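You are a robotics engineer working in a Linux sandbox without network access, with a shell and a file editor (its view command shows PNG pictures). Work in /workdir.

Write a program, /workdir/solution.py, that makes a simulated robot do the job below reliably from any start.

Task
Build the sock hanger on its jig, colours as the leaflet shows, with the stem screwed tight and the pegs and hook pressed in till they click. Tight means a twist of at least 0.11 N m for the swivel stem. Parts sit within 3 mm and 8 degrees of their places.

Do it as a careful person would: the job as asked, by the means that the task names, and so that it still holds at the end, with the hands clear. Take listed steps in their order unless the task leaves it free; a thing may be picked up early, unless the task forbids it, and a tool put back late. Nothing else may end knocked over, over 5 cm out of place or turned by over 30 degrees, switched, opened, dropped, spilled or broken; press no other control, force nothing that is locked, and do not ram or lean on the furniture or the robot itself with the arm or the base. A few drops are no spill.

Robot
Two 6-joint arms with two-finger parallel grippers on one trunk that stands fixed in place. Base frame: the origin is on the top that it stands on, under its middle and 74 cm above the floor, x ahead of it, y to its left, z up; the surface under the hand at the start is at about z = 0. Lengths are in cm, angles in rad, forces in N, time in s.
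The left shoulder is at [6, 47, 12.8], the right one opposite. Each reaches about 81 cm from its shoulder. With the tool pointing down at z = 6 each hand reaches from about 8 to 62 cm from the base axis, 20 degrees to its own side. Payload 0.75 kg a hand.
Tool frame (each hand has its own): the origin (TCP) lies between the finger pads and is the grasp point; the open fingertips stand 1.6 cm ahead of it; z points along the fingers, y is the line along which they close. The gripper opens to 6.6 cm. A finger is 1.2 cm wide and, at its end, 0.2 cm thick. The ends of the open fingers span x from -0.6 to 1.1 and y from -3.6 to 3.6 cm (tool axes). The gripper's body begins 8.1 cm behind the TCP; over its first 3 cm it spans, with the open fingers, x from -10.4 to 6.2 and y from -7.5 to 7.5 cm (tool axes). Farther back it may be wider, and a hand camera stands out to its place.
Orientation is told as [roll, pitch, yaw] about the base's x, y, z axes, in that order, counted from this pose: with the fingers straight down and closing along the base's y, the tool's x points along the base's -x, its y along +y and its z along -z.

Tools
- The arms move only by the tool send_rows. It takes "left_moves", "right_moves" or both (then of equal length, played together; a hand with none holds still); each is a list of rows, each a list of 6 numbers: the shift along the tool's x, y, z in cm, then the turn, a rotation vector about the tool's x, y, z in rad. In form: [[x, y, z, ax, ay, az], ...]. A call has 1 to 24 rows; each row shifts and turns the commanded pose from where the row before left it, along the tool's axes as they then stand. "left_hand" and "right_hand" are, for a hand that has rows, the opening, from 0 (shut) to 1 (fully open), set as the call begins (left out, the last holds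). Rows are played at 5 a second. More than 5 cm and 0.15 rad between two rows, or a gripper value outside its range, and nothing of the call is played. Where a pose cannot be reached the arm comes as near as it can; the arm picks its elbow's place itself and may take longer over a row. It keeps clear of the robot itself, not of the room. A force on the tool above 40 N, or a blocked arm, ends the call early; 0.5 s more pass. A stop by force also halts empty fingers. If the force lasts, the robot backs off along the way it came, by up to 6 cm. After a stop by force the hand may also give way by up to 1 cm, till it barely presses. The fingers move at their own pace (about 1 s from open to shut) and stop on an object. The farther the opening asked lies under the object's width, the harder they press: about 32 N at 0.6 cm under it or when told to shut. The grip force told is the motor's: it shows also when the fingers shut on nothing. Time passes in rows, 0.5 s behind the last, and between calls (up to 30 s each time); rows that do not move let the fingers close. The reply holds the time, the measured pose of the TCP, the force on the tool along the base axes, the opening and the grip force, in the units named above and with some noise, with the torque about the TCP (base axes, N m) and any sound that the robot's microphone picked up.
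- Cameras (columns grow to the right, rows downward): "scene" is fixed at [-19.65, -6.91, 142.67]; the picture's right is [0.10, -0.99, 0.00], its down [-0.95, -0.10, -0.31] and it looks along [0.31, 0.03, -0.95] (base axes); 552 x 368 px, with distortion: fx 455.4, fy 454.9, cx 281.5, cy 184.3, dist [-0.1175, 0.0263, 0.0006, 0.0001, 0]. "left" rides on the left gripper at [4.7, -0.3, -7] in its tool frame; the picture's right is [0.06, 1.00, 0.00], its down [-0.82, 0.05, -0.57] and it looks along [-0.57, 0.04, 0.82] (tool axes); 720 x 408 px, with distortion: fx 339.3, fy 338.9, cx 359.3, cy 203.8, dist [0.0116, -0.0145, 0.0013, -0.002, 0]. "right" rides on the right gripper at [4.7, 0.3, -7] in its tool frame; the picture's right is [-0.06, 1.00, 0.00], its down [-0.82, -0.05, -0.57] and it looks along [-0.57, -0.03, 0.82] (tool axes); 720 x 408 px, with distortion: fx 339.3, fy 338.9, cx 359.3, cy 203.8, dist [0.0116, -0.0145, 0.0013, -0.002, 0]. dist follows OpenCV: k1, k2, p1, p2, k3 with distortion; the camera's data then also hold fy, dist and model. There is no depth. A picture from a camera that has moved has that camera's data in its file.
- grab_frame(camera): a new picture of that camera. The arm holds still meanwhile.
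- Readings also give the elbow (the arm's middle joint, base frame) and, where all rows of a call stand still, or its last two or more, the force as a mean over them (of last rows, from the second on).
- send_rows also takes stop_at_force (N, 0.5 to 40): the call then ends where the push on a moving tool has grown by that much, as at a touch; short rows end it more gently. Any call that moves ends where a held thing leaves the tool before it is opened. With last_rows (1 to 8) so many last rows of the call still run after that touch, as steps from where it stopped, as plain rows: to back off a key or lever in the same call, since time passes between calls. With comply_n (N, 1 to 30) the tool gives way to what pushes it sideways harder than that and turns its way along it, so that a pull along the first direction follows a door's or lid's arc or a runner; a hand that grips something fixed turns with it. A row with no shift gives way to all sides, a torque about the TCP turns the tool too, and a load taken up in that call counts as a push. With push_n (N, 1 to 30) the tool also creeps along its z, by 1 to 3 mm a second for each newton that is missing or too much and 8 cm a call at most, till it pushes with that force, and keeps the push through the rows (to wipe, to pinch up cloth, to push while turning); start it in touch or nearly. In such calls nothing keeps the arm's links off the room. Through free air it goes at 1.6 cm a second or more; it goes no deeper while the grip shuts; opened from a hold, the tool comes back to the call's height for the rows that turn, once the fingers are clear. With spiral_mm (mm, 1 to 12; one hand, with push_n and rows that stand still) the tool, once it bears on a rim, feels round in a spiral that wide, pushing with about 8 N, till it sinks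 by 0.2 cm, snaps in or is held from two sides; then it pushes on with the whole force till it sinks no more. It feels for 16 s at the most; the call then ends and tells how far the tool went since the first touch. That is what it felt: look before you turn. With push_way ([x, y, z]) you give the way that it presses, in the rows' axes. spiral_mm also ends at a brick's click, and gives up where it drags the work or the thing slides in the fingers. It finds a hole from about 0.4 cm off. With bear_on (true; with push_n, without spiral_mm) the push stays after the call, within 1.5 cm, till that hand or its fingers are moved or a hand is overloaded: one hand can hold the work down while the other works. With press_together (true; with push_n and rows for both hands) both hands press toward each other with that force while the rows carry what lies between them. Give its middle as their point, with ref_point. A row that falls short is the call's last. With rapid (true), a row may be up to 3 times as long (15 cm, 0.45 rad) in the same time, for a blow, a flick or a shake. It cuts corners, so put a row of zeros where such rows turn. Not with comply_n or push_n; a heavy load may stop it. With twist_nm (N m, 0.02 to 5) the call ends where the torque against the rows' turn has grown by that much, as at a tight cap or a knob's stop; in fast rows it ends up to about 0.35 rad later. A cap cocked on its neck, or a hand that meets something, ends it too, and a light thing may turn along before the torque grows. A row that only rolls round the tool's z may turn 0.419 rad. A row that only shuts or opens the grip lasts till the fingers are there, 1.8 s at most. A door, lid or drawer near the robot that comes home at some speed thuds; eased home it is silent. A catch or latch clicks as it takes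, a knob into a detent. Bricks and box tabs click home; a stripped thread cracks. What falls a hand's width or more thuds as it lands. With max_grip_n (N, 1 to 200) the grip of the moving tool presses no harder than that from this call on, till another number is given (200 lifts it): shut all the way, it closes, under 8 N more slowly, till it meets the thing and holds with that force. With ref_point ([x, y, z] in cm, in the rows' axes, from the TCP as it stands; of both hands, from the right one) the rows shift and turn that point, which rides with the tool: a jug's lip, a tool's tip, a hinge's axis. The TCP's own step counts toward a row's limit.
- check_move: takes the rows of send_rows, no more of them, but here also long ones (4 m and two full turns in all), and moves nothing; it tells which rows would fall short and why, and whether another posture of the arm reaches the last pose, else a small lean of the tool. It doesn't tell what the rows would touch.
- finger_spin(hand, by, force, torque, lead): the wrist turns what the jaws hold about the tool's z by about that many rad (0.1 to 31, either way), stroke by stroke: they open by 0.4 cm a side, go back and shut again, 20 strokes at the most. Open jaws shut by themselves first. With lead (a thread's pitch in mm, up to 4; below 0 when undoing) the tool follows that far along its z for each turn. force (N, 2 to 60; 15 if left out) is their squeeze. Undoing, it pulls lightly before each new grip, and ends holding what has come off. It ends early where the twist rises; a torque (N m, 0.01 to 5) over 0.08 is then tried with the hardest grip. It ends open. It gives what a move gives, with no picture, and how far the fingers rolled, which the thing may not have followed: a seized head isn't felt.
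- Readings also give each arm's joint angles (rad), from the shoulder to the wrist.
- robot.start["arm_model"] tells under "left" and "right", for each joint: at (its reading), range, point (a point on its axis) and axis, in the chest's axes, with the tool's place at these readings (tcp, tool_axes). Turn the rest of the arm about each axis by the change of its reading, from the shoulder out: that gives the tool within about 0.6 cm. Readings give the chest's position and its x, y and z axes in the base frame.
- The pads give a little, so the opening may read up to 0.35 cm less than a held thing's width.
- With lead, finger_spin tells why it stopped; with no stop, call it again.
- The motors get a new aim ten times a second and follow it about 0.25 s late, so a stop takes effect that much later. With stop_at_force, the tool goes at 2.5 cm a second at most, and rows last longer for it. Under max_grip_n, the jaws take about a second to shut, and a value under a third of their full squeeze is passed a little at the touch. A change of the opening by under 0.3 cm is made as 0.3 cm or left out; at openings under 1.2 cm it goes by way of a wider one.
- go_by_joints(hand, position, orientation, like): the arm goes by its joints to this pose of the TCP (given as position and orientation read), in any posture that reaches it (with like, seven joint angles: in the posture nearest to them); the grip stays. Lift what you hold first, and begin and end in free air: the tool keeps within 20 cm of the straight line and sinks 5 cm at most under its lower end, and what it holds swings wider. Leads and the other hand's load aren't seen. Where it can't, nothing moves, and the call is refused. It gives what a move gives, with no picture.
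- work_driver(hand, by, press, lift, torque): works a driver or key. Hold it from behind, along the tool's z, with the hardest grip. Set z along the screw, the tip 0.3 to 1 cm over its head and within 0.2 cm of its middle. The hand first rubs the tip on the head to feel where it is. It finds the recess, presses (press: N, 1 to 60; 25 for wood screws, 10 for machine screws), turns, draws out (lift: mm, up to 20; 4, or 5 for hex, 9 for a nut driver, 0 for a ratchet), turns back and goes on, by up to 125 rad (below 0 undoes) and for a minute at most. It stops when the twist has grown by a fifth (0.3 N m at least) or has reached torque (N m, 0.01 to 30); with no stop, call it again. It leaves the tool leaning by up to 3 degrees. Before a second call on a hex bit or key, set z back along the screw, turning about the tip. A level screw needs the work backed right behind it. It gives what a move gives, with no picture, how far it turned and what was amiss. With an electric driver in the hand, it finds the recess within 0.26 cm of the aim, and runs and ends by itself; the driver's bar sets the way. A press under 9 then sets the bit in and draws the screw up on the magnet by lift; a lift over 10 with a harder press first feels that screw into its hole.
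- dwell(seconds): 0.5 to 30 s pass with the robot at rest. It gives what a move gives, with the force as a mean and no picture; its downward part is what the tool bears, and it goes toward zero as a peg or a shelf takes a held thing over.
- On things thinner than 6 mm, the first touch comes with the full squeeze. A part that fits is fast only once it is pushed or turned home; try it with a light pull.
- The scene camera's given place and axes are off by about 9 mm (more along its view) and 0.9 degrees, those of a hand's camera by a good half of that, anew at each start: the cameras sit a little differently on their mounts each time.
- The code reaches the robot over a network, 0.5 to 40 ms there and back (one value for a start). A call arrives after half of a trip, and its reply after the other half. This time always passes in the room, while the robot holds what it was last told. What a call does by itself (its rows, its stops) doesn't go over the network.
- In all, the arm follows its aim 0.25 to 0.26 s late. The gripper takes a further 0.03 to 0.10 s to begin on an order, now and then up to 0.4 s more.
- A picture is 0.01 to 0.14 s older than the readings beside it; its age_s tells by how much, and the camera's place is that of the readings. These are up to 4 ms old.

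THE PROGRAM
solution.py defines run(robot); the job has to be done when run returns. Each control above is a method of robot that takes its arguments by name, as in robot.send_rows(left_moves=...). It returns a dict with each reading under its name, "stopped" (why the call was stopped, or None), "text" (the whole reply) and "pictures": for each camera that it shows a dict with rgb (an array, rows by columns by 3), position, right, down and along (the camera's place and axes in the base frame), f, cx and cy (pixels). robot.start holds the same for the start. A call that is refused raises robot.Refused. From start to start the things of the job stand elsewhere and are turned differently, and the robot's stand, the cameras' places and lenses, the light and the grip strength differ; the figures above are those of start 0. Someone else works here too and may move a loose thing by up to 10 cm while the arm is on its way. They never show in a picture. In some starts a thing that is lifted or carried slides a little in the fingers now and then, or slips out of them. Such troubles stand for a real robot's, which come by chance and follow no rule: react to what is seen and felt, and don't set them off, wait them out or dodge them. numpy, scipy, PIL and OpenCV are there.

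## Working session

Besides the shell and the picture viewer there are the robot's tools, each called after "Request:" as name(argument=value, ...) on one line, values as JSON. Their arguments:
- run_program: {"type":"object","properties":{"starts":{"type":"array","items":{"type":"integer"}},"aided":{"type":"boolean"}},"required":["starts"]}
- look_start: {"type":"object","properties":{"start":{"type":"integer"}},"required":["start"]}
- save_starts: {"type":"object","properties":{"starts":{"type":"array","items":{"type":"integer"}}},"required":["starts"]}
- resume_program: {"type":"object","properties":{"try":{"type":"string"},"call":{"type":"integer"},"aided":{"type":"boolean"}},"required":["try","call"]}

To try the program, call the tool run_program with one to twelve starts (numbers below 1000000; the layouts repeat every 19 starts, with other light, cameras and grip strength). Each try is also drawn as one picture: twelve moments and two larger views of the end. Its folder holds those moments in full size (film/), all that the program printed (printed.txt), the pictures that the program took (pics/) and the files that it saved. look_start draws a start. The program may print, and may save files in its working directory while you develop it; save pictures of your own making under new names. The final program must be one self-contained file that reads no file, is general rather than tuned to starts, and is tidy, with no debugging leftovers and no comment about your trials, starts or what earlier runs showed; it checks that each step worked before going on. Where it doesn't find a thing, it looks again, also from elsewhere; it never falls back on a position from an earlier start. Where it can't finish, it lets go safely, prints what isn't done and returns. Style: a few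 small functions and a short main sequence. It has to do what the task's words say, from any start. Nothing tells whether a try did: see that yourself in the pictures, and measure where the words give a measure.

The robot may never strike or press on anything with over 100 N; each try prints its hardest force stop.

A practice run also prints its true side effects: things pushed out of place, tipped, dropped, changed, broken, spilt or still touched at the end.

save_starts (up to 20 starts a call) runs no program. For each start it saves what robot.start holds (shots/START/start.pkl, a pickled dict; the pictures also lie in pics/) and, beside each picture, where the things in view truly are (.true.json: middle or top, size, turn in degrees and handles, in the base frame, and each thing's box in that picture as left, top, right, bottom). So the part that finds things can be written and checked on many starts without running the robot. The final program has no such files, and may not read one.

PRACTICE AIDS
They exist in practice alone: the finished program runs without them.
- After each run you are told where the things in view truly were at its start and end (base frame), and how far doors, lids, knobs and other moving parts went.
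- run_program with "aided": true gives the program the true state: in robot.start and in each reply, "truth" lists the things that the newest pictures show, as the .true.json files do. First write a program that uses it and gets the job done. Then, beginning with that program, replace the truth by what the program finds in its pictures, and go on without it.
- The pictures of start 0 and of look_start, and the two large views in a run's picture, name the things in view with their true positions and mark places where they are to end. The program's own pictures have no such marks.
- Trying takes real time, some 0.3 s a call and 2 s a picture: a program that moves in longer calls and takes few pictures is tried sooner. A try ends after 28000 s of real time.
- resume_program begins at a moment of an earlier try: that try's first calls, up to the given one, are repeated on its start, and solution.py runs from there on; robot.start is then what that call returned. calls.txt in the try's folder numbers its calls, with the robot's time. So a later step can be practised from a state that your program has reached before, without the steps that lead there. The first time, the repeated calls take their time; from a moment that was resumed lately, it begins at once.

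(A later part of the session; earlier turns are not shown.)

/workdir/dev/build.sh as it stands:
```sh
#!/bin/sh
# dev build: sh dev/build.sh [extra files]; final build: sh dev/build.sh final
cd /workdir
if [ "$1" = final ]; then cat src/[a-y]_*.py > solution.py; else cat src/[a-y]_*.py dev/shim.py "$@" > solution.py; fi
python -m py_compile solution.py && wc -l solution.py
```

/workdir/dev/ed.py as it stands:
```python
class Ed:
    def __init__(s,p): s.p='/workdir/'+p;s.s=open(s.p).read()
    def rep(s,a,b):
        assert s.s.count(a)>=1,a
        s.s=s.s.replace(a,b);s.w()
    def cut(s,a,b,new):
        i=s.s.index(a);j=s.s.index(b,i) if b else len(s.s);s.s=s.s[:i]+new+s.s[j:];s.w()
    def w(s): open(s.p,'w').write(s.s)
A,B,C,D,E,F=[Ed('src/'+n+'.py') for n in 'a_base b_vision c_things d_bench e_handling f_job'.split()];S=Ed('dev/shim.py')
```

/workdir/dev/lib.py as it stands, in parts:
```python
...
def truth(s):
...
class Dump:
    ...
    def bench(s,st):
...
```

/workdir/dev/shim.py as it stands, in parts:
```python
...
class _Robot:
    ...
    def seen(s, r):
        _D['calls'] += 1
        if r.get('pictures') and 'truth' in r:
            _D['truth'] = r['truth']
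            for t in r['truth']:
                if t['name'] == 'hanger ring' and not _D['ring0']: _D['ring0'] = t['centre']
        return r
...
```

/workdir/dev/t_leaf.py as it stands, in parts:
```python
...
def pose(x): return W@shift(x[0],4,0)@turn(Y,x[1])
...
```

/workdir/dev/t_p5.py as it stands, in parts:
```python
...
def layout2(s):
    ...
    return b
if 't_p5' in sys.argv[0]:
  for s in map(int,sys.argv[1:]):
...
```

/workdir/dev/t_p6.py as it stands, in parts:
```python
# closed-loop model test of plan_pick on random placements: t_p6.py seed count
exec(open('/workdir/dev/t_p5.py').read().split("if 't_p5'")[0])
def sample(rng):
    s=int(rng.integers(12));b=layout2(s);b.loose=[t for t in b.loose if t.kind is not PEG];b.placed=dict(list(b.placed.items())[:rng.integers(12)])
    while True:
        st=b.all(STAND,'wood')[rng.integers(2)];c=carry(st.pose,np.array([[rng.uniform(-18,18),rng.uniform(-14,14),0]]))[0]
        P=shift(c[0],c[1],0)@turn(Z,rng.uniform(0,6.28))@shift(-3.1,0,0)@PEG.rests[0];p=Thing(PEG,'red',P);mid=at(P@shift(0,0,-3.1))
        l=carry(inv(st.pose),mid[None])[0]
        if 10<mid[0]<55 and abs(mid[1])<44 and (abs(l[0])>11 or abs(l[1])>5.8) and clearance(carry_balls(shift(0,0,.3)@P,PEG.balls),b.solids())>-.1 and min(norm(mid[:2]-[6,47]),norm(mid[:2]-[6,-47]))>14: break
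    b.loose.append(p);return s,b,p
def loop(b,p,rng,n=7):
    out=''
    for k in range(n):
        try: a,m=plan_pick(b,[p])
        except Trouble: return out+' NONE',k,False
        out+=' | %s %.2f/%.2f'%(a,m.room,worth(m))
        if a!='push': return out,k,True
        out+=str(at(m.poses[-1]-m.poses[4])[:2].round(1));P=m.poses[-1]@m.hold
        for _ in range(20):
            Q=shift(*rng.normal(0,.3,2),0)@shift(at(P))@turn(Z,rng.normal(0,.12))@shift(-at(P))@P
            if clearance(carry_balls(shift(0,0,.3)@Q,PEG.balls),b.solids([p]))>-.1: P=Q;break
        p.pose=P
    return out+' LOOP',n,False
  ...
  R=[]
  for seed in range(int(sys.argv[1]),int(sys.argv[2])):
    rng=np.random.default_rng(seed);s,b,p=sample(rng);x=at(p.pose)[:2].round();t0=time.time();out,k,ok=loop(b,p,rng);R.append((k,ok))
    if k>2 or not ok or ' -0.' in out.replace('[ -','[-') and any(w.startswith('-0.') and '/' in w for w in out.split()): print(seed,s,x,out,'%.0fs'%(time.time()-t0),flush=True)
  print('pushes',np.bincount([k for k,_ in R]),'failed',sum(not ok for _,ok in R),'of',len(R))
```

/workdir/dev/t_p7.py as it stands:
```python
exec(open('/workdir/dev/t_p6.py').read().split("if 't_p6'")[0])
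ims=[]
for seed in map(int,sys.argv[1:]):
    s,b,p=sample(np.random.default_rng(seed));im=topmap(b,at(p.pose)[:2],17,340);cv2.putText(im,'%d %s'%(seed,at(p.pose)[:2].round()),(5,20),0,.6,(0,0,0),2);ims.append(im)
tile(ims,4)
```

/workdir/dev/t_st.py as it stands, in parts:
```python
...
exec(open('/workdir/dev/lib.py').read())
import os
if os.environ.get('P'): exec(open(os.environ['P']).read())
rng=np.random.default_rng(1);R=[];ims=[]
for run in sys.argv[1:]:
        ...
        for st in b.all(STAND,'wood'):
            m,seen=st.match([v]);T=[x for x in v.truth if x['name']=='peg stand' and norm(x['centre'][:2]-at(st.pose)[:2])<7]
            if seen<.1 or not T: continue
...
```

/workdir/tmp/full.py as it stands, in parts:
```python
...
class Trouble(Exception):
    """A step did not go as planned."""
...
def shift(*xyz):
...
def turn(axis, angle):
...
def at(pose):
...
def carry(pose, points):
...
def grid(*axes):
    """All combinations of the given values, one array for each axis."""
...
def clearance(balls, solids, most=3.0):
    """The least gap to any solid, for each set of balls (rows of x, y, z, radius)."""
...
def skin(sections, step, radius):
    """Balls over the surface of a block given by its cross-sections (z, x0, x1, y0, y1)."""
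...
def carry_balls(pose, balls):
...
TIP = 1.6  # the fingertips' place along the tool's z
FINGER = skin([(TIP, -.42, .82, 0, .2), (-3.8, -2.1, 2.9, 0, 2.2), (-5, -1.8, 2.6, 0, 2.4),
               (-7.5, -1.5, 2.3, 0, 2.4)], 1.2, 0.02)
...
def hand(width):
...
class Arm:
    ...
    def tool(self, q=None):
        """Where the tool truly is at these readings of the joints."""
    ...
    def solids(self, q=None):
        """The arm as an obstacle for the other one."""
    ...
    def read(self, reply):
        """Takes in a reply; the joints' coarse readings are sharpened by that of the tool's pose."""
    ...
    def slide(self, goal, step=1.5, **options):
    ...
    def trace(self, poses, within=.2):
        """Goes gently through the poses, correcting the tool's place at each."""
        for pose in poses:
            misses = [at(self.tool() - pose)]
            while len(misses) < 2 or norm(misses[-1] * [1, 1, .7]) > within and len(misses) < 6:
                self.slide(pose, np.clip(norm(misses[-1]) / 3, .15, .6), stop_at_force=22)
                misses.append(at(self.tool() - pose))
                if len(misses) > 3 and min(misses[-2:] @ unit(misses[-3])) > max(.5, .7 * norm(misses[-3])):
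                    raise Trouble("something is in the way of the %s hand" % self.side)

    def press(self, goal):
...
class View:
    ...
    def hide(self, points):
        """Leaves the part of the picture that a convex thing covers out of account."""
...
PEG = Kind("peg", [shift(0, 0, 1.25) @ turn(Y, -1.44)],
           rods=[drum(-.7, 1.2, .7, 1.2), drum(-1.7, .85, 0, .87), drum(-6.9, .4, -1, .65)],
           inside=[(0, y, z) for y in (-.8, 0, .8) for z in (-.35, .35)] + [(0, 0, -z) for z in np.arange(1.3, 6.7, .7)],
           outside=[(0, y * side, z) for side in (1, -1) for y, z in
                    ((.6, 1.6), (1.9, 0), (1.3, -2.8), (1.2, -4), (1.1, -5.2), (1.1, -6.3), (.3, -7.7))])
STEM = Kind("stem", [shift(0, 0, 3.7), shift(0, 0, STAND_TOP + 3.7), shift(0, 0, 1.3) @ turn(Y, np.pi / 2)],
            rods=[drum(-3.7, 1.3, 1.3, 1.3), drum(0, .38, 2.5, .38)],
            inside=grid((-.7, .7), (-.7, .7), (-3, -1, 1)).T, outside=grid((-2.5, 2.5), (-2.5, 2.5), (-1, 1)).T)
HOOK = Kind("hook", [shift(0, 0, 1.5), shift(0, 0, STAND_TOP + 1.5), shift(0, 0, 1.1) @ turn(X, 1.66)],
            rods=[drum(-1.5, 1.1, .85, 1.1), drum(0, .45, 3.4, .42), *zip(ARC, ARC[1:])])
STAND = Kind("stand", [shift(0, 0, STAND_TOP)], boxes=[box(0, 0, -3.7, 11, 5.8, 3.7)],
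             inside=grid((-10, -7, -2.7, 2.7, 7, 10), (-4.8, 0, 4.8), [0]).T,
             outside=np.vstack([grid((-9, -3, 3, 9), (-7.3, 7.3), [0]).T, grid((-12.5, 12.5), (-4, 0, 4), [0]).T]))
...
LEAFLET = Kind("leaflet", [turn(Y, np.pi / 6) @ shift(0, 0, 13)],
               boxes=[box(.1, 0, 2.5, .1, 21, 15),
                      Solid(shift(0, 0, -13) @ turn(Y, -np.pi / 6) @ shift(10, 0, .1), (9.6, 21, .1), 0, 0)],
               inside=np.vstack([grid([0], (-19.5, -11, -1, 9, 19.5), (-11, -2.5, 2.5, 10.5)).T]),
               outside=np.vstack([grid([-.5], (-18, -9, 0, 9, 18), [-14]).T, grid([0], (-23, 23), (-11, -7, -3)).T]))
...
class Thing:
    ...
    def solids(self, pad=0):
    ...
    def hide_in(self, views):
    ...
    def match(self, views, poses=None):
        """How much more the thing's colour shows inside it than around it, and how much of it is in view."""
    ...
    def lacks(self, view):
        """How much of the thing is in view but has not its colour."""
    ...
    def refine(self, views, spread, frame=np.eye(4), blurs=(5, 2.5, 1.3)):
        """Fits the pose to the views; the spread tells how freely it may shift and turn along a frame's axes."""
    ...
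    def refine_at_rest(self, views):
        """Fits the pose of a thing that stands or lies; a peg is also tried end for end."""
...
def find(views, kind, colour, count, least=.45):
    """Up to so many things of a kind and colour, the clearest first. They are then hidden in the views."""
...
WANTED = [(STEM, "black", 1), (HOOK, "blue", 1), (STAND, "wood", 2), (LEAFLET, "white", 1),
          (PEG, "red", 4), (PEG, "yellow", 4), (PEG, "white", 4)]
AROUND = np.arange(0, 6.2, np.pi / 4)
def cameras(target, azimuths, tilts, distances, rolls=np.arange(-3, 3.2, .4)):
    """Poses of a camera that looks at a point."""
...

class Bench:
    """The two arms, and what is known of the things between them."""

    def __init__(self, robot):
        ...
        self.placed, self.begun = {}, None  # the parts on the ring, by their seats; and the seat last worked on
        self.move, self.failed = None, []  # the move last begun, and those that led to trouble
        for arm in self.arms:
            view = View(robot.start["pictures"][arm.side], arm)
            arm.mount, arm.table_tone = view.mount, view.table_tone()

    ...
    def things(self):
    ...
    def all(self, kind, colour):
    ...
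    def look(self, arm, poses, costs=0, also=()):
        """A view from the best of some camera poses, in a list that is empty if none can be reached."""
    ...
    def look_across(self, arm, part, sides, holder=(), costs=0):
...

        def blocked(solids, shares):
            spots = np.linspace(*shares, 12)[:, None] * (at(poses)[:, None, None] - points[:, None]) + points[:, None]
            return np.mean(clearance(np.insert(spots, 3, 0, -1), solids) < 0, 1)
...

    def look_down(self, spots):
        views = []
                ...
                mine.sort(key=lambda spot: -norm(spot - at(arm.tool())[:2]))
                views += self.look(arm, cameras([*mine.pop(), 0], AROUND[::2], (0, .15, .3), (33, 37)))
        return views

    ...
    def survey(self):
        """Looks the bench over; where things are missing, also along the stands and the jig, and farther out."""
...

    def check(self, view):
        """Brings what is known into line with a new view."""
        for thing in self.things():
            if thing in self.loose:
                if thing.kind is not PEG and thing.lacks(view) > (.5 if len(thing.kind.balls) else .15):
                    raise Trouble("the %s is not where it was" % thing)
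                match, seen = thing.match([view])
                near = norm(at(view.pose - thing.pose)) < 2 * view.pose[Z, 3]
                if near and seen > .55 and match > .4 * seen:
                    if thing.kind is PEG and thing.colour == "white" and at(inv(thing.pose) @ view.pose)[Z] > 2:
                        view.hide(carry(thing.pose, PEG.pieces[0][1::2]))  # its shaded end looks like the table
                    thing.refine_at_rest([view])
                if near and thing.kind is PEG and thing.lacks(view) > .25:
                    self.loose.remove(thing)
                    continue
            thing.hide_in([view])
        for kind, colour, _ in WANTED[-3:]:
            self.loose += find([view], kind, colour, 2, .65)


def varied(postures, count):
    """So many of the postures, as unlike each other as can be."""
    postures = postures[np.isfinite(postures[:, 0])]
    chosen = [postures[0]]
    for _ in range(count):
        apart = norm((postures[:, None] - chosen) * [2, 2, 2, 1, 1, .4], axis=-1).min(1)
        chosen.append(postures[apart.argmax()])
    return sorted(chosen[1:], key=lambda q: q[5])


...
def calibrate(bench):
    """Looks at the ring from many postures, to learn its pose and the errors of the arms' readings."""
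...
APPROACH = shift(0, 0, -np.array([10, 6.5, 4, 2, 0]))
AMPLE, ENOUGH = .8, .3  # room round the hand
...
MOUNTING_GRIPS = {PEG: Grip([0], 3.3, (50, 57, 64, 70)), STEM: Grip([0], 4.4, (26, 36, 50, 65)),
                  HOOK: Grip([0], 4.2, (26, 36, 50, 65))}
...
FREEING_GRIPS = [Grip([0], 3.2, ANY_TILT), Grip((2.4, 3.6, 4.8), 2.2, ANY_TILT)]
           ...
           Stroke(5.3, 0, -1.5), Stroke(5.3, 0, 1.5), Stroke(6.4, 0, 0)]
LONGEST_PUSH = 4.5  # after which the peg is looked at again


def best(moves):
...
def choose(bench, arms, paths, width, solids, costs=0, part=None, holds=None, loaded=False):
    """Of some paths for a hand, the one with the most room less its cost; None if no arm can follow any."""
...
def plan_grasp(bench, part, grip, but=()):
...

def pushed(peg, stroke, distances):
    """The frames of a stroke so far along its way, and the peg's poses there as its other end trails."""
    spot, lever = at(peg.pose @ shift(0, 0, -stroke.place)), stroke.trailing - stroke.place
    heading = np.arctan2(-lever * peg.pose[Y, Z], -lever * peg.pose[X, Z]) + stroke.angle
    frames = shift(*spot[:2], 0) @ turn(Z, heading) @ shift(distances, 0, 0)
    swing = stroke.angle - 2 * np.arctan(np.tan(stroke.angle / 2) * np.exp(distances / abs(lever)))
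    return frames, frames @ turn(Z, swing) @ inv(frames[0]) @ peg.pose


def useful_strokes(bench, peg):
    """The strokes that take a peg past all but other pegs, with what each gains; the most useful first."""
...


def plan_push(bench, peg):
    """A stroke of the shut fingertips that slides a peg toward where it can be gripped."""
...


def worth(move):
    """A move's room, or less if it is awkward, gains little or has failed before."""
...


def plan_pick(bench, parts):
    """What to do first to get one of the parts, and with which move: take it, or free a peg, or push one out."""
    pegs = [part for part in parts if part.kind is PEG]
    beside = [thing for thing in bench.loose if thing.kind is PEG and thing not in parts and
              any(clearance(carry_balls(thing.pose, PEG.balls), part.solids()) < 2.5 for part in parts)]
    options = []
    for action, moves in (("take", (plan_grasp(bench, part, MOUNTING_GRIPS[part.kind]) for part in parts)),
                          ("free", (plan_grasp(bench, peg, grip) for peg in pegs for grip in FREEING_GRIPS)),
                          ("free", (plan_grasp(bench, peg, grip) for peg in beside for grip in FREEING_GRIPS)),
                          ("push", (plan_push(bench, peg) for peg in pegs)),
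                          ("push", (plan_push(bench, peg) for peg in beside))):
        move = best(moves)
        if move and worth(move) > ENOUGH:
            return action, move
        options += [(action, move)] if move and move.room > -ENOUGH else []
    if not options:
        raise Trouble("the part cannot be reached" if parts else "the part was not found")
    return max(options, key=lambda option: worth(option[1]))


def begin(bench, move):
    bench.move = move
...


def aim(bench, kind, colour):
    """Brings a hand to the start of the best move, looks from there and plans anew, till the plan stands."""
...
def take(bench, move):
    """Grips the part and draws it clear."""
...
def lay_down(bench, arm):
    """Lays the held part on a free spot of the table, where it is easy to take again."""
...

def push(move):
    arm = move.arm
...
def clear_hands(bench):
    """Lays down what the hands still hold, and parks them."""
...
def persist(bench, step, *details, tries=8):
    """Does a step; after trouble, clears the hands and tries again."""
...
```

View /workdir/tmp/a.png

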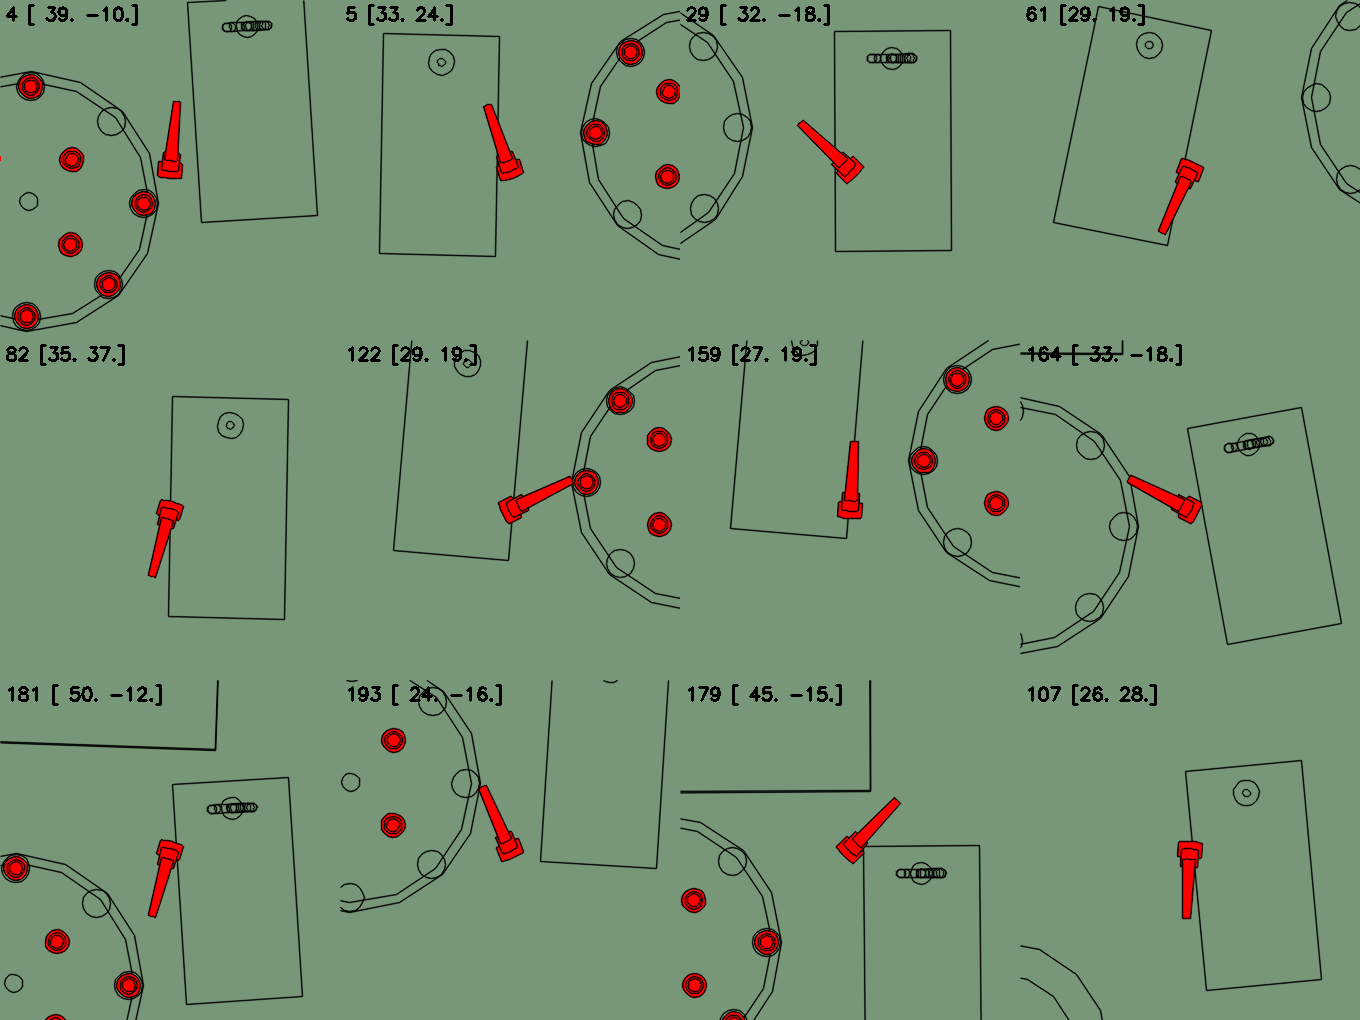

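```bash
cd /workdir; export OMP_NUM_THREADS=1; cat > /tmp/t.py <<'E'
exec(open('/workdir/dev/t_p5.py').read().split("if 't_p5'")[0])
R=[]
for s in range(12):
    b=layout2(s);b.placed={}
    for p in b.loose:
        if p.kind is PEG:
            st=min(b.all(STAND,'wood'),key=lambda t:norm(at(t.pose-p.pose)));l=carry(inv(st.pose),np.array([at(p.pose@shift(0,0,-3.1)),at(p.pose)]));B=carry_balls(p.pose,PEG.balls)
            R.append((s,*np.abs(l[0,:2]),np.max(np.abs(l[1,:2])-(11,5.8)),clearance(B,st.solids(),9),clearance(B,b.fixed[-1].solids(),9),*at(p.pose@shift(0,0,-3.1))[:2]))
R=np.array(R);print('s lx ly headout cstand cjig x y');print(np.percentile(R,[0,2,5,10,25,50,75,90,100],0))
for s in range(19):
    T=truth(s);r=[t for t in T if t['name']=='hanger ring'][0];print(s,r['centre'][:2],[ (np.round(t['centre'][:2]).tolist(),t.get('yaw',t.get('turn'))) for t in T if t['name']=='peg stand'], 'min peg-jig %.1f'%min(norm(np.subtract(t['centre'],r['centre'])[:2]) for t in T if t['name'].endswith('peg')))
E
python /tmp/t.py
```

```text
s lx ly headout cstand cjig x y
[[  0.     0.21   0.2   -0.34  -1.32  -0.14  10.29 -46.68]
 [  0.     0.35   0.48   1.04  -0.38   1.07  11.83 -44.88]
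 [  0.     0.8    1.01   1.26  -0.32   1.67  12.89 -40.94]
 [  1.     2.8    1.84   1.81   0.16   2.63  16.25 -35.6 ]
 [  2.25   6.52   5.56   3.01   0.65   5.26  20.26 -25.13]
 [  5.5   12.03   8.63   4.64   2.06   9.    30.48  -4.25]
 [  8.    15.44  10.9    6.67   4.1    9.    40.24  27.7 ]
 [ 10.    17.54  13.18   9.89   6.99   9.    49.43  36.06]
 [ 11.    28.55  30.25  21.41   9.     9.    56.91  43.68]]
0 [31.0, 0.0] [([30.0, -27.0], -90.0)] min peg-jig 16.2
1 [36.0, -5.0] [([24.0, 21.0], -86.0), ([35.0, -35.0], -83.0)] min peg-jig 14.8
2 [36.0, 5.0] [([34.0, -22.0], -90.0), ([34.0, 32.0], -90.0)] min peg-jig 16.5
3 [36.0, 5.0] [([37.0, -26.0], -90.0)] min peg-jig 18.9
4 [36.0, 5.0] [([34.0, -22.0], -90.0)] min peg-jig 16.8
5 [36.0, -5.0] [([34.0, -32.0], -90.0)] min peg-jig 18.8
6 [31.0, 0.0] [([31.0, -26.0], -79.0)] min peg-jig 16.5
7 [31.0, 0.0] [([34.0, -25.0], -93.0), ([30.0, 27.0], -90.0)] min peg-jig 16.6
8 [36.0, 5.0] [([46.0, -17.0], -85.0)] min peg-jig 17.5
9 [36.0, -5.0] [([35.0, -36.0], -95.0)] min peg-jig 18.3
10 [31.0, 0.0] [([30.0, -27.0], -90.0)] min peg-jig 18.7
11 [36.0, 5.0] [([34.0, -22.0], -90.0), ([31.0, 33.0], -94.0)] min peg-jig 15.9
12 [36.0, -5.0] [([34.0, -32.0], -90.0), ([41.0, 25.0], -96.0)] min peg-jig 17.0
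13 [36.0, 5.0] [([36.0, -26.0], -105.0)] min peg-jig 18.8
14 [36.0, 5.0] [([32.0, -21.0], -88.0)] min peg-jig 17.2
15 [36.0, -5.0] [([34.0, -32.0], -90.0)] min peg-jig 16.4
16 [36.0, 5.0] [([44.0, -25.0], -98.0), ([40.0, 36.0], -102.0)] min peg-jig 16.5
17 [36.0, 5.0] [([29.0, -21.0], -90.0)] min peg-jig 19.8
18 [36.0, -5.0] [([34.0, 19.0], -94.0), ([34.0, -32.0], -90.0)] min peg-jig 17.2
```

```bash
cd /workdir; export OMP_NUM_THREADS=1; python - <<'E'
s=open('/workdir/dev/t_p6.py').read()
s=s.replace("(abs(l[0])>11 or abs(l[1])>5.8) and","(abs(l[0])>11 or abs(l[1])>5.8) and np.max(np.abs(carry(inv(st.pose),at(P)[None])[0,:2])-(11,5.8))>.85 and clearance(carry_balls(P,PEG.balls),b.fixed[-1].solids())>.5 and")
s=s.replace("for seed in range(int(sys.argv[1]),int(sys.argv[2])):","for seed in eval(sys.argv[1]):")
s=s.replace("def sample(rng):","import os\nif os.environ.get('P'): exec(open(os.environ['P']).read())\ndef sample(rng):")
open('/workdir/dev/t_p6.py','w').write(s)
E
python dev/t_p6.py "range(300,560)" > tmp/o1.txt 2>&1 & python dev/t_p6.py "range(560,820)" > tmp/o2.txt 2>&1; wait; cat tmp/o1.txt tmp/o2.txt
```

```text
321 4 [ 37. -15.]  | push -0.02/-1.16[-4.9  0.3] | free -0.20/-0.20 17s
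333 3 [30. 24.]  | push 0.09/0.09[ 5.  -0.9] | push -0.03/-0.03[ 5.  -0.8] | free 0.64/0.64 12s
351 7 [ 52. -14.]  | push -0.03/-0.03[-1.6 -4.8] | take 0.66/0.66 3s
377 9 [39. 16.]  | push -0.27/-1.56[-3.   0.5] NONE 17s
474 3 [ 35. -20.]  | push 0.14/-1.24[ 2.2 -2.3] | push -0.22/-1.84[4.9 0.1] | push -0.01/-1.50[ 2.9 -0.4] NONE 32s
pushes [234  23   2   1] failed 2 of 260
612 8 [43. 24.]  | push -0.25/-0.25[-5.  -0.7] | push -0.02/-0.02[-5.  -0.8] | free 0.32/0.32 9s
629 8 [53. -7.]  | push -0.26/-0.79[2.7 1.2] | push 0.04/-0.40[0.1 3. ] | free 0.08/0.08 14s
693 9 [35. 17.]  | push 0.80/-0.61[2.9 0.5] | push -0.19/-0.59[-4.8 -0.4] | push 0.17/0.06[-4.9 -0.2] | push -0.12/-0.12[-4.3 -2.6] | free 0.80/0.80 30s
720 11 [ 42. -14.]  | push 0.15/-0.19[-5.1  0.4] | push 0.67/0.67[-5.2 -0.1] | push 0.77/0.77[-4.9 -0.2] | push 0.58/0.58[-4.8  0.9] | free 0.80/0.80 18s
728 8 [50. -7.]  | free -0.26/-0.26 7s
800 0 [29. 20.]  | push 0.24/-1.09[3.  0.2] | push -0.00/-1.21[ 2.9 -0.4] | push 0.08/-1.31[-2.3  2. ] | push -0.13/-1.48[-2.8 -0.5] | push -0.02/-1.25[2.9 0.1] | push -0.19/-1.44[0.9 2.8] NONE 43s
807 6 [40. 17.]  | free -0.09/-0.09 8s
pushes [235  18   4   0   2   0   1] failed 1 of 260
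```

```bash
cd /workdir; export OMP_NUM_THREADS=1; python dev/t_p7.py 377 474 800 321 693 629 612 333
```

```text
(no output)
```

View /workdir/tmp/a.png

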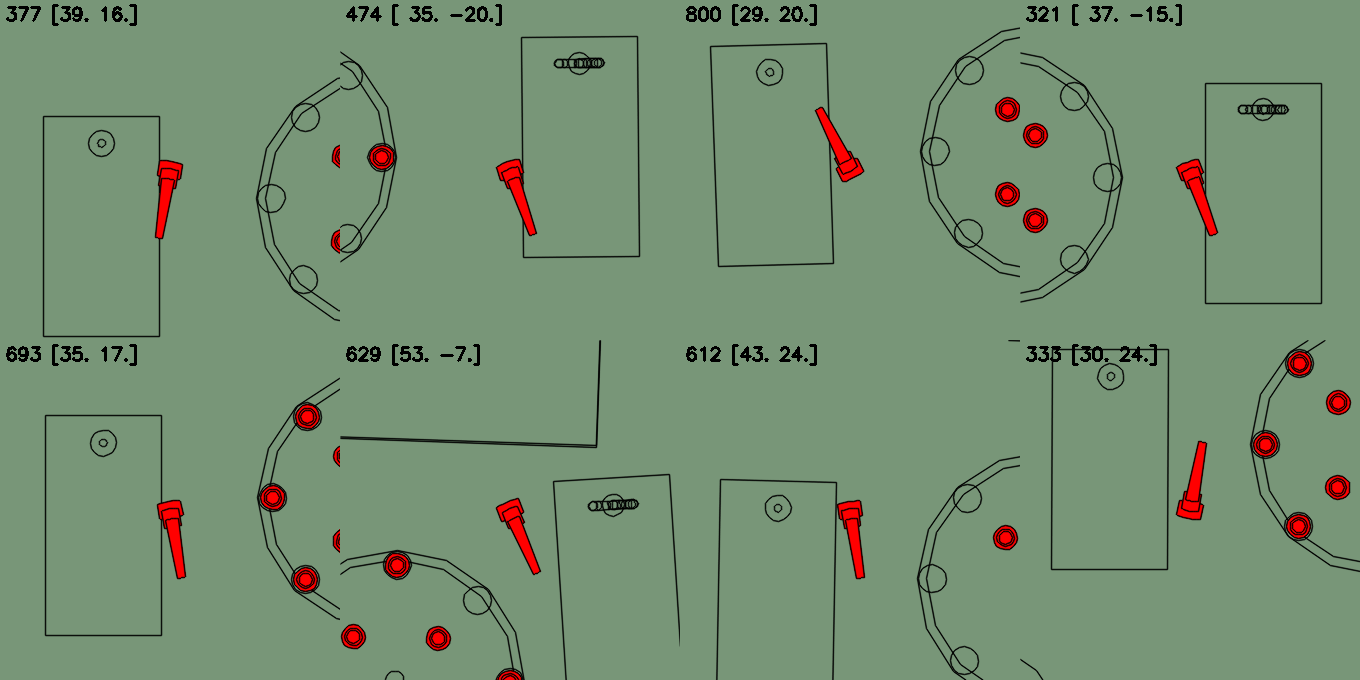

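```bash
cd /workdir; export OMP_NUM_THREADS=1; cat > /tmp/e.py <<'E'
exec(open('/workdir/dev/ed.py').read())
E.cut('def pushed','def useful_strokes','''def pushed(peg, stroke, distances):
    """The frames of a stroke so far along its way, and the peg's poses there as its other end trails."""
    spot, lever = at(peg.pose @ shift(0, 0, -stroke.place)), stroke.trailing - stroke.place
    heading = np.arctan2(-lever * peg.pose[Y, Z], -lever * peg.pose[X, Z]) + stroke.angle
    frames = shift(*spot[:2], .45) @ turn(Z, heading) @ shift(distances, 0, 0)
    swing = stroke.angle - 2 * np.arctan(np.tan(stroke.angle / 2) * np.exp(distances / abs(lever)))
    return frames, frames @ turn(Z, swing) @ inv(frames[0]) @ peg.pose


''')
E.cut('def plan_push','def worth','''def plan_stroke(bench, thing, frames, end, overhang, gain=0):
    """A move of the shut fingertips that pushes a thing along the frames, leaning over it by so much at most."""
    behind, facing, lean, roll = grid(np.arange(.6, 3, .5), AROUND, (.05, .25, .45, .6), np.arange(12) * np.pi / 6)
    tools = shift(-behind, 0, 0) @ turn(Z, facing) @ turn(Y, np.pi - lean) @ turn(Z, roll - facing) @ shift(-.2, 0, -TIP)
    gap = clearance(carry_balls(frames[0] @ tools, hand(0)[:2 * len(FINGER)]), thing.solids())
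    good = (gap > .2) & (gap < .75) & (-tools[:, X, Z] < overhang)
    along = frames[1:] @ (shift(gap, 0, 0) @ tools)[good, None]
    paths = np.concatenate([frames[0] @ tools[good, None] @ APPROACH, along, along[:, -1:] @ APPROACH[[2, 0]]], 1)
    costs = (.2 * lean + .1 * np.abs(np.cos(roll)) + np.maximum(.4 - gap, 0) - gain)[good]
    return choose(bench, bench.arms, paths, 0, bench.solids([thing]), costs, thing, inv(along[:, -1]) @ end)


def plan_push(bench, peg):
    """A stroke that slides a peg toward where it can be gripped."""
    moves = []
    for gain, stroke, length in useful_strokes(bench, peg):
        if moves and best(moves).score > gain + AMPLE:
            break
        frames, poses = pushed(peg, stroke, np.linspace(0, length, 4))
        rolls = stroke.place == 0 and abs(stroke.angle) > .5  # the round head would jam under a leaning finger
        move = plan_stroke(bench, peg, frames, poses[-1], .2 if rolls else .5, gain)
        moves += [move] if move and move.room > -ENOUGH else []
    return best(moves)


def plan_shove(bench, peg):
    """A stroke that slides a stand a little away from a peg at its side; each stand is moved once at most."""
    stand = min(bench.all(STAND, "wood"), key=lambda stand: norm(at(stand.pose - peg.pose)))
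    place = at(inv(stand.pose) @ peg.pose @ shift(0, 0, -3))
    way = stand.pose @ turn(Z, -np.sign(place[Y]) * np.pi / 2)
    frames = way @ shift(np.linspace(0, SHOVE, 4) - 5.8, 0, -1.1)
    end = frames[-1] @ inv(frames[0]) @ stand.pose
    rim = carry_balls(end, skin([(-7, -11, 11, -5.8, 5.8), (-6.9, -11, 11, -5.8, 5.8)], 2, 0))
    others = [solid for thing in bench.fixed + bench.all(LEAFLET, "white") for solid in thing.solids()]
    if (end[Y, 3] > 0) in bench.shoved or not 4 < abs(place[Y]) < 12 or clearance(rim, others) < .5:
        return None
    return plan_stroke(bench, stand, frames, end, .1, -.3 * (abs(place[X]) > 11))


''')
E.cut('def plan_pick','def begin','''def plan_pick(bench, parts):
    """What to do first to get one of the parts, and with which move: take it, free a peg, or push something aside."""
    pegs = [part for part in parts if part.kind is PEG]
    beside = [thing for thing in bench.loose if thing.kind is PEG and thing not in parts and
              any(clearance(carry_balls(thing.pose, PEG.balls), part.solids()) < 2.5 for part in parts)]
    options = []
    for action, enough, moves in (
            ("take", ENOUGH, (plan_grasp(bench, part, MOUNTING_GRIPS[part.kind]) for part in parts)),
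            ("free", ENOUGH, (plan_grasp(bench, peg, grip) for peg in pegs for grip in FREEING_GRIPS)),
            ("free", ENOUGH, (plan_grasp(bench, peg, grip) for peg in beside for grip in FREEING_GRIPS)),
            ("push", ENOUGH, (plan_push(bench, peg) for peg in pegs)),
            ("push", 0, (plan_push(bench, peg) for peg in beside)),
            ("push", -np.inf, (plan_shove(bench, peg) for peg in pegs))):
        move = best(moves)
        options += [(action, move)] if move and move.room > -ENOUGH else []
        if any(worth(move) > enough for _, move in options):
            return max(options, key=lambda option: worth(option[1]))
    raise Trouble("the part cannot be reached" if parts else "the part was not found")


''')
E.rep('''LONGEST_PUSH = 4.5  # after which the peg is looked at again
''','''LONGEST_PUSH = 4.5  # after which the peg is looked at again
SHOVE = 2.8  # how far a stand may be moved out of the way
''')
E.cut('def push(move)',None,'''def push(bench, move):
    """Makes a stroke, giving it up where the fingertips are held back, and looks at what it did."""
    arm, thing = move.arm, move.part
    try:
        arm.trace(move.poses[1:3], .3)
        arm.trace(move.poses[3:5], .15)
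        sag = arm.sag
        for pose in move.poses[5:8]:
            arm.slide(pose, .4, stop_at_force=20)
            if norm(at(arm.tool() - pose)) > .7:
                arm.sag = sag
                break
    finally:
        arm.slide(arm.tool() @ APPROACH[0])
    if thing.kind is STAND:
        bench.shoved.add(thing.pose[Y, 3] > 0)
        return bench.survey()
    before, thing.pose = carry(thing.pose, PEG.inside), move.poses[7] @ move.hold
    for view in bench.look_down(carry(thing.pose, PEG.inside[[0, -3]])[:, :2]):
        bench.check(view)
    if any(norm(carry(peg.pose, PEG.inside) - before, axis=1).max() < 1 for peg in bench.all(PEG, thing.colour)):
        bench.failed.append(move)


def fetch(bench, kind, colour):
    """Takes up a part with a grip that it can be mounted with. Returns the arm that holds it."""
    for _ in range(10):
        action, move = aim(bench, kind, colour)
        if action == "push":
            push(bench, move)
            continue
        take(bench, move)
        if action == "take":
            return move.arm
        lay_down(bench, move.arm)
    raise Trouble("no %s %s could be got free" % (colour, kind.name))
''')
A.rep('''            misses = [at(self.tool() - pose)]
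''','''            misses, sag = [at(self.tool() - pose)], self.sag
''')
A.rep('''                    raise Trouble("something is in the way of the %s hand" % self.side)
''','''                    self.sag = sag
                    raise Trouble("something is in the way of the %s hand" % self.side)
''')
D.rep('''        self.move, self.failed = None, []  # the move last begun, and those that led to trouble
''','''        self.move, self.failed = None, []  # the move last begun, and those that led to trouble
        self.shoved = set()  # the stands that were moved aside, told by their being on the left
''')
D.rep('''class Bench:''','''def screened(points, poses, solids, shares):
    """For each camera pose, the share of the points with a solid on some stretch of the line toward it."""
    spots = np.linspace(*shares, 12)[:, None] * (at(poses)[:, None, None] - points[:, None]) + points[:, None]
    return np.mean(clearance(np.insert(spots, 3, 0, -1), solids, .1) < 0, 1)


class Bench:''')
D.cut('''
        def blocked(solids''','''    def look_down''','''        before = [*self.solids([part]), *(solid._replace(pad=.3) for solid in holder[3:6])]
        costs = np.repeat(costs + 0 * sides, len(poses) // len(sides)) + 3 * screened(points, poses, before, (.1, .9))
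        costs += screened(points, poses, self.all(LEAFLET, "white")[0].solids(2.5), (0, -1.8))
        costs += .03 * norm(at(poses) - points[0], axis=1) + .5 * poses[:, Z, Z] ** 2
        return self.look(arm, poses, costs, holder)

''')
D.rep('''                views += self.look(arm, cameras([*mine.pop(), 0], AROUND[::2], (0, .15, .3), (33, 37)))
''','''                spot = np.r_[mine.pop(), 0]
                poses = cameras(spot, AROUND[::2], (0, .15, .3), (33, 37))
                patch = spot + grid((-2, 0, 2), (-2, 0, 2), [1]).T
                views += self.look(arm, poses, screened(patch, poses, self.solids(), (.06, .36)))
''')
D.cut('''    def check(self''','''\n\ndef varied''','''    def check(self, view):
        """Brings what is known into line with a new view."""
        for thing in self.things():
            if thing not in self.loose or self.confirm(thing, view):
                thing.hide_in([view])
            elif thing.kind is PEG:
                self.loose.remove(thing)
            else:
                raise Trouble("the %s is not where it was" % thing)
        for kind, colour, _ in WANTED[-3:]:
            self.loose += find([view], kind, colour, 2, .65)

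    def confirm(self, thing, view):
        """Fits a thing's pose anew if the view shows it well. Returns whether it is still about where it was."""
        before, (match, seen) = thing.pose, thing.match([view])
        near = norm(at(view.pose - thing.pose)) < 2 * view.pose[Z, 3]
        if thing.kind is not PEG and thing.lacks(view) > (.5 if len(thing.kind.balls) else .15):
            return False
        if thing.kind is STAND and near and seen > .2:
            thing.refine([view], (.4, .4, 0, 0, 0, .03), blurs=(12, 5, 2))
            return norm(at(thing.pose - before)) < 1
        if near and seen > .55 and match > .4 * seen:
            if thing.kind is PEG and thing.colour == "white" and at(inv(thing.pose) @ view.pose)[Z] > 2:
                view.hide(carry(thing.pose, PEG.pieces[0][1::2]))  # its shaded end looks like the table
            thing.refine_at_rest([view])
        return not (near and thing.kind is PEG and thing.lacks(view) > .25)
''')
E
python /tmp/e.py; python - <<'E'
s=open('/workdir/dev/t_p6.py').read()
s=s.replace("        out+=str(at(m.poses[-1]-m.poses[4])[:2].round(1));P=m.poses[-1]@m.hold\n","""        out+=str(at(m.poses[7]-m.poses[4])[:2].round(1));P=m.poses[7]@m.hold
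        if m.part.kind is STAND:
            out+='SHOVE';T=P@inv(m.part.pose);b.shoved.add(P[1,3]>0)
            for t in b.loose:
                if t.kind in (STEM,HOOK,STAND) and (t.pose[1,3]>b.ring[1,3])==(P[1,3]>b.ring[1,3]): t.pose=T@t.pose
            continue
""").replace("if k>2 or not ok or","if k>2 or not ok or 'SHOVE' in out or")
open('/workdir/dev/t_p6.py','w').write(s)
E
python dev/t_p6.py "[321,333,351,377,474,612]+list(range(900,1050))" > tmp/o1.txt 2>&1 & python dev/t_p6.py "[629,693,720,728,800,807]+list(range(1050,1200))" > tmp/o2.txt 2>&1; wait; cat tmp/o1.txt tmp/o2.txt
```

```text
321 4 [ 37. -15.]  | push 0.80/0.80[-0.  -3.3]SHOVE | free 0.32/0.32 13s
333 3 [30. 24.]  | push 0.09/0.09[ 5.  -0.9] | push 0.80/0.80[0.  3.2]SHOVE | take 0.80/0.80 16s
351 7 [ 52. -14.]  | push 0.80/0.80[-0.2 -3.3]SHOVE | push 0.04/0.04[-1.7 -4.9] | take 0.79/0.79 9s
377 9 [39. 16.]  | push 0.80/0.80[-0.   3.3]SHOVE | take 0.46/0.46 12s
474 3 [ 35. -20.]  | push 0.80/0.80[ 0.  -3.3]SHOVE | take 0.80/0.80 8s
612 8 [43. 24.]  | push 0.80/0.80[0.1 3.2]SHOVE | take 0.58/0.58 6s
976 2 [36. 23.]  | push 0.80/0.80[0.  3.2]SHOVE | take 0.50/0.50 13s
981 6 [ 26. -20.]  | push 0.80/0.80[ 0.6 -3.2]SHOVE | free 0.77/0.77 12s
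1000 2 [ 39. -13.]  | push 0.80/0.80[-0.  -3.3]SHOVE | take 0.80/0.80 6s
1038 5 [ 36. -24.]  | push 0.80/0.80[ 0.  -3.3]SHOVE | take 0.80/0.80 5s
pushes [137  15   4] failed 0 of 156
629 8 [53. -7.]  | push 0.80/0.80[ 0.2 -3.3]SHOVE | free 0.78/0.78 8s
693 9 [35. 17.]  | push 0.80/0.80[-0.   3.3]SHOVE | free 0.72/0.72 14s
720 11 [ 42. -14.]  | push 0.80/0.80[ 0.  -3.3]SHOVE | take 0.68/0.68 8s
728 8 [50. -7.]  | push 0.80/0.80[ 0.2 -3.3]SHOVE | push 0.58/0.58[ 1.1 -2.5] | free 0.60/0.60 15s
800 0 [29. 20.]  | push 0.80/0.80[-0.1  3.4]SHOVE | take 0.51/0.51 12s
807 6 [40. 17.]  | push 0.80/0.80[-0.5  3.3]SHOVE | free 0.80/0.80 11s
pushes [136  17   3] failed 0 of 156
```

```bash
cd /workdir; cat > dev/x5.py <<'E'


_T = dict(at=None, log=[])
_pp = plan_pick
def plan_pick(bench, parts):
    p = min(parts, key=lambda p: norm(at(p.pose @ shift(0, 0, -3)) - _T['at'])); _T['at'] = at(p.pose @ shift(0, 0, -3))
    return _pp(bench, [p])
def _free(bench, colour):
    if _T['again']: bench.survey()
    _T['again'] = True
    for _ in range(8):
        action, move = aim(bench, PEG, colour)
        _T['log'].append('%s%s %.2f c%d' % (action, '' if move.part.kind is PEG else ' STAND', move.room, _D['calls']))
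        mine = norm(at(move.part.pose @ shift(0, 0, -3)) - _T['at']) < .1
        if action == 'push':
            p0 = move.part.pose; push(bench, move)
            if move.part.kind is PEG:
                want = move.poses[7] @ move.hold
                if mine: _T['at'] = at(want @ shift(0, 0, -3))
                got = min(bench.all(PEG, move.part.colour), key=lambda p: norm(at((p.pose - want) @ shift(0, 0, -3)))).pose
                ends = np.array([[0, 0, 0], [0, 0, -6.]]); F = shift(*at(p0)[:2], 0) @ turn(Z, np.arctan2(-p0[1, 2], -p0[0, 2]))
                _T['log'].append('want %s got %s' % tuple((carry(inv(F) @ P, ends) - carry(inv(F) @ p0, ends))[:, :2].ravel().round(1) for P in (want, got)))
            continue
        take(bench, move); lay_down(bench, move.arm)
        if mine: return
    raise Trouble('loop')
def _run(robot):
    bench = Bench(robot)
    calibrate(bench); bench.survey()
    hard = [(p.colour, at(p.pose @ shift(0, 0, -3))) for p in bench.loose if p.kind is PEG and max([m.room for m in (plan_grasp(bench, p, g, [t for t in bench.loose if t.kind is PEG]) for g in [MOUNTING_GRIPS[PEG], *FREEING_GRIPS]) if m], default=-9) < .3]
    for colour, place in hard:
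        _T.update(at=place, log=[], again=False)
        try: persist(bench, _free, colour, tries=3)
        except Trouble as e: print('FAILED', e)
        print(colour, place[:2].round(), ' | '.join(_T['log']))
    clear_hands(bench)
E
sh dev/build.sh dev/x5.py
```

```text
1624 solution.py
```

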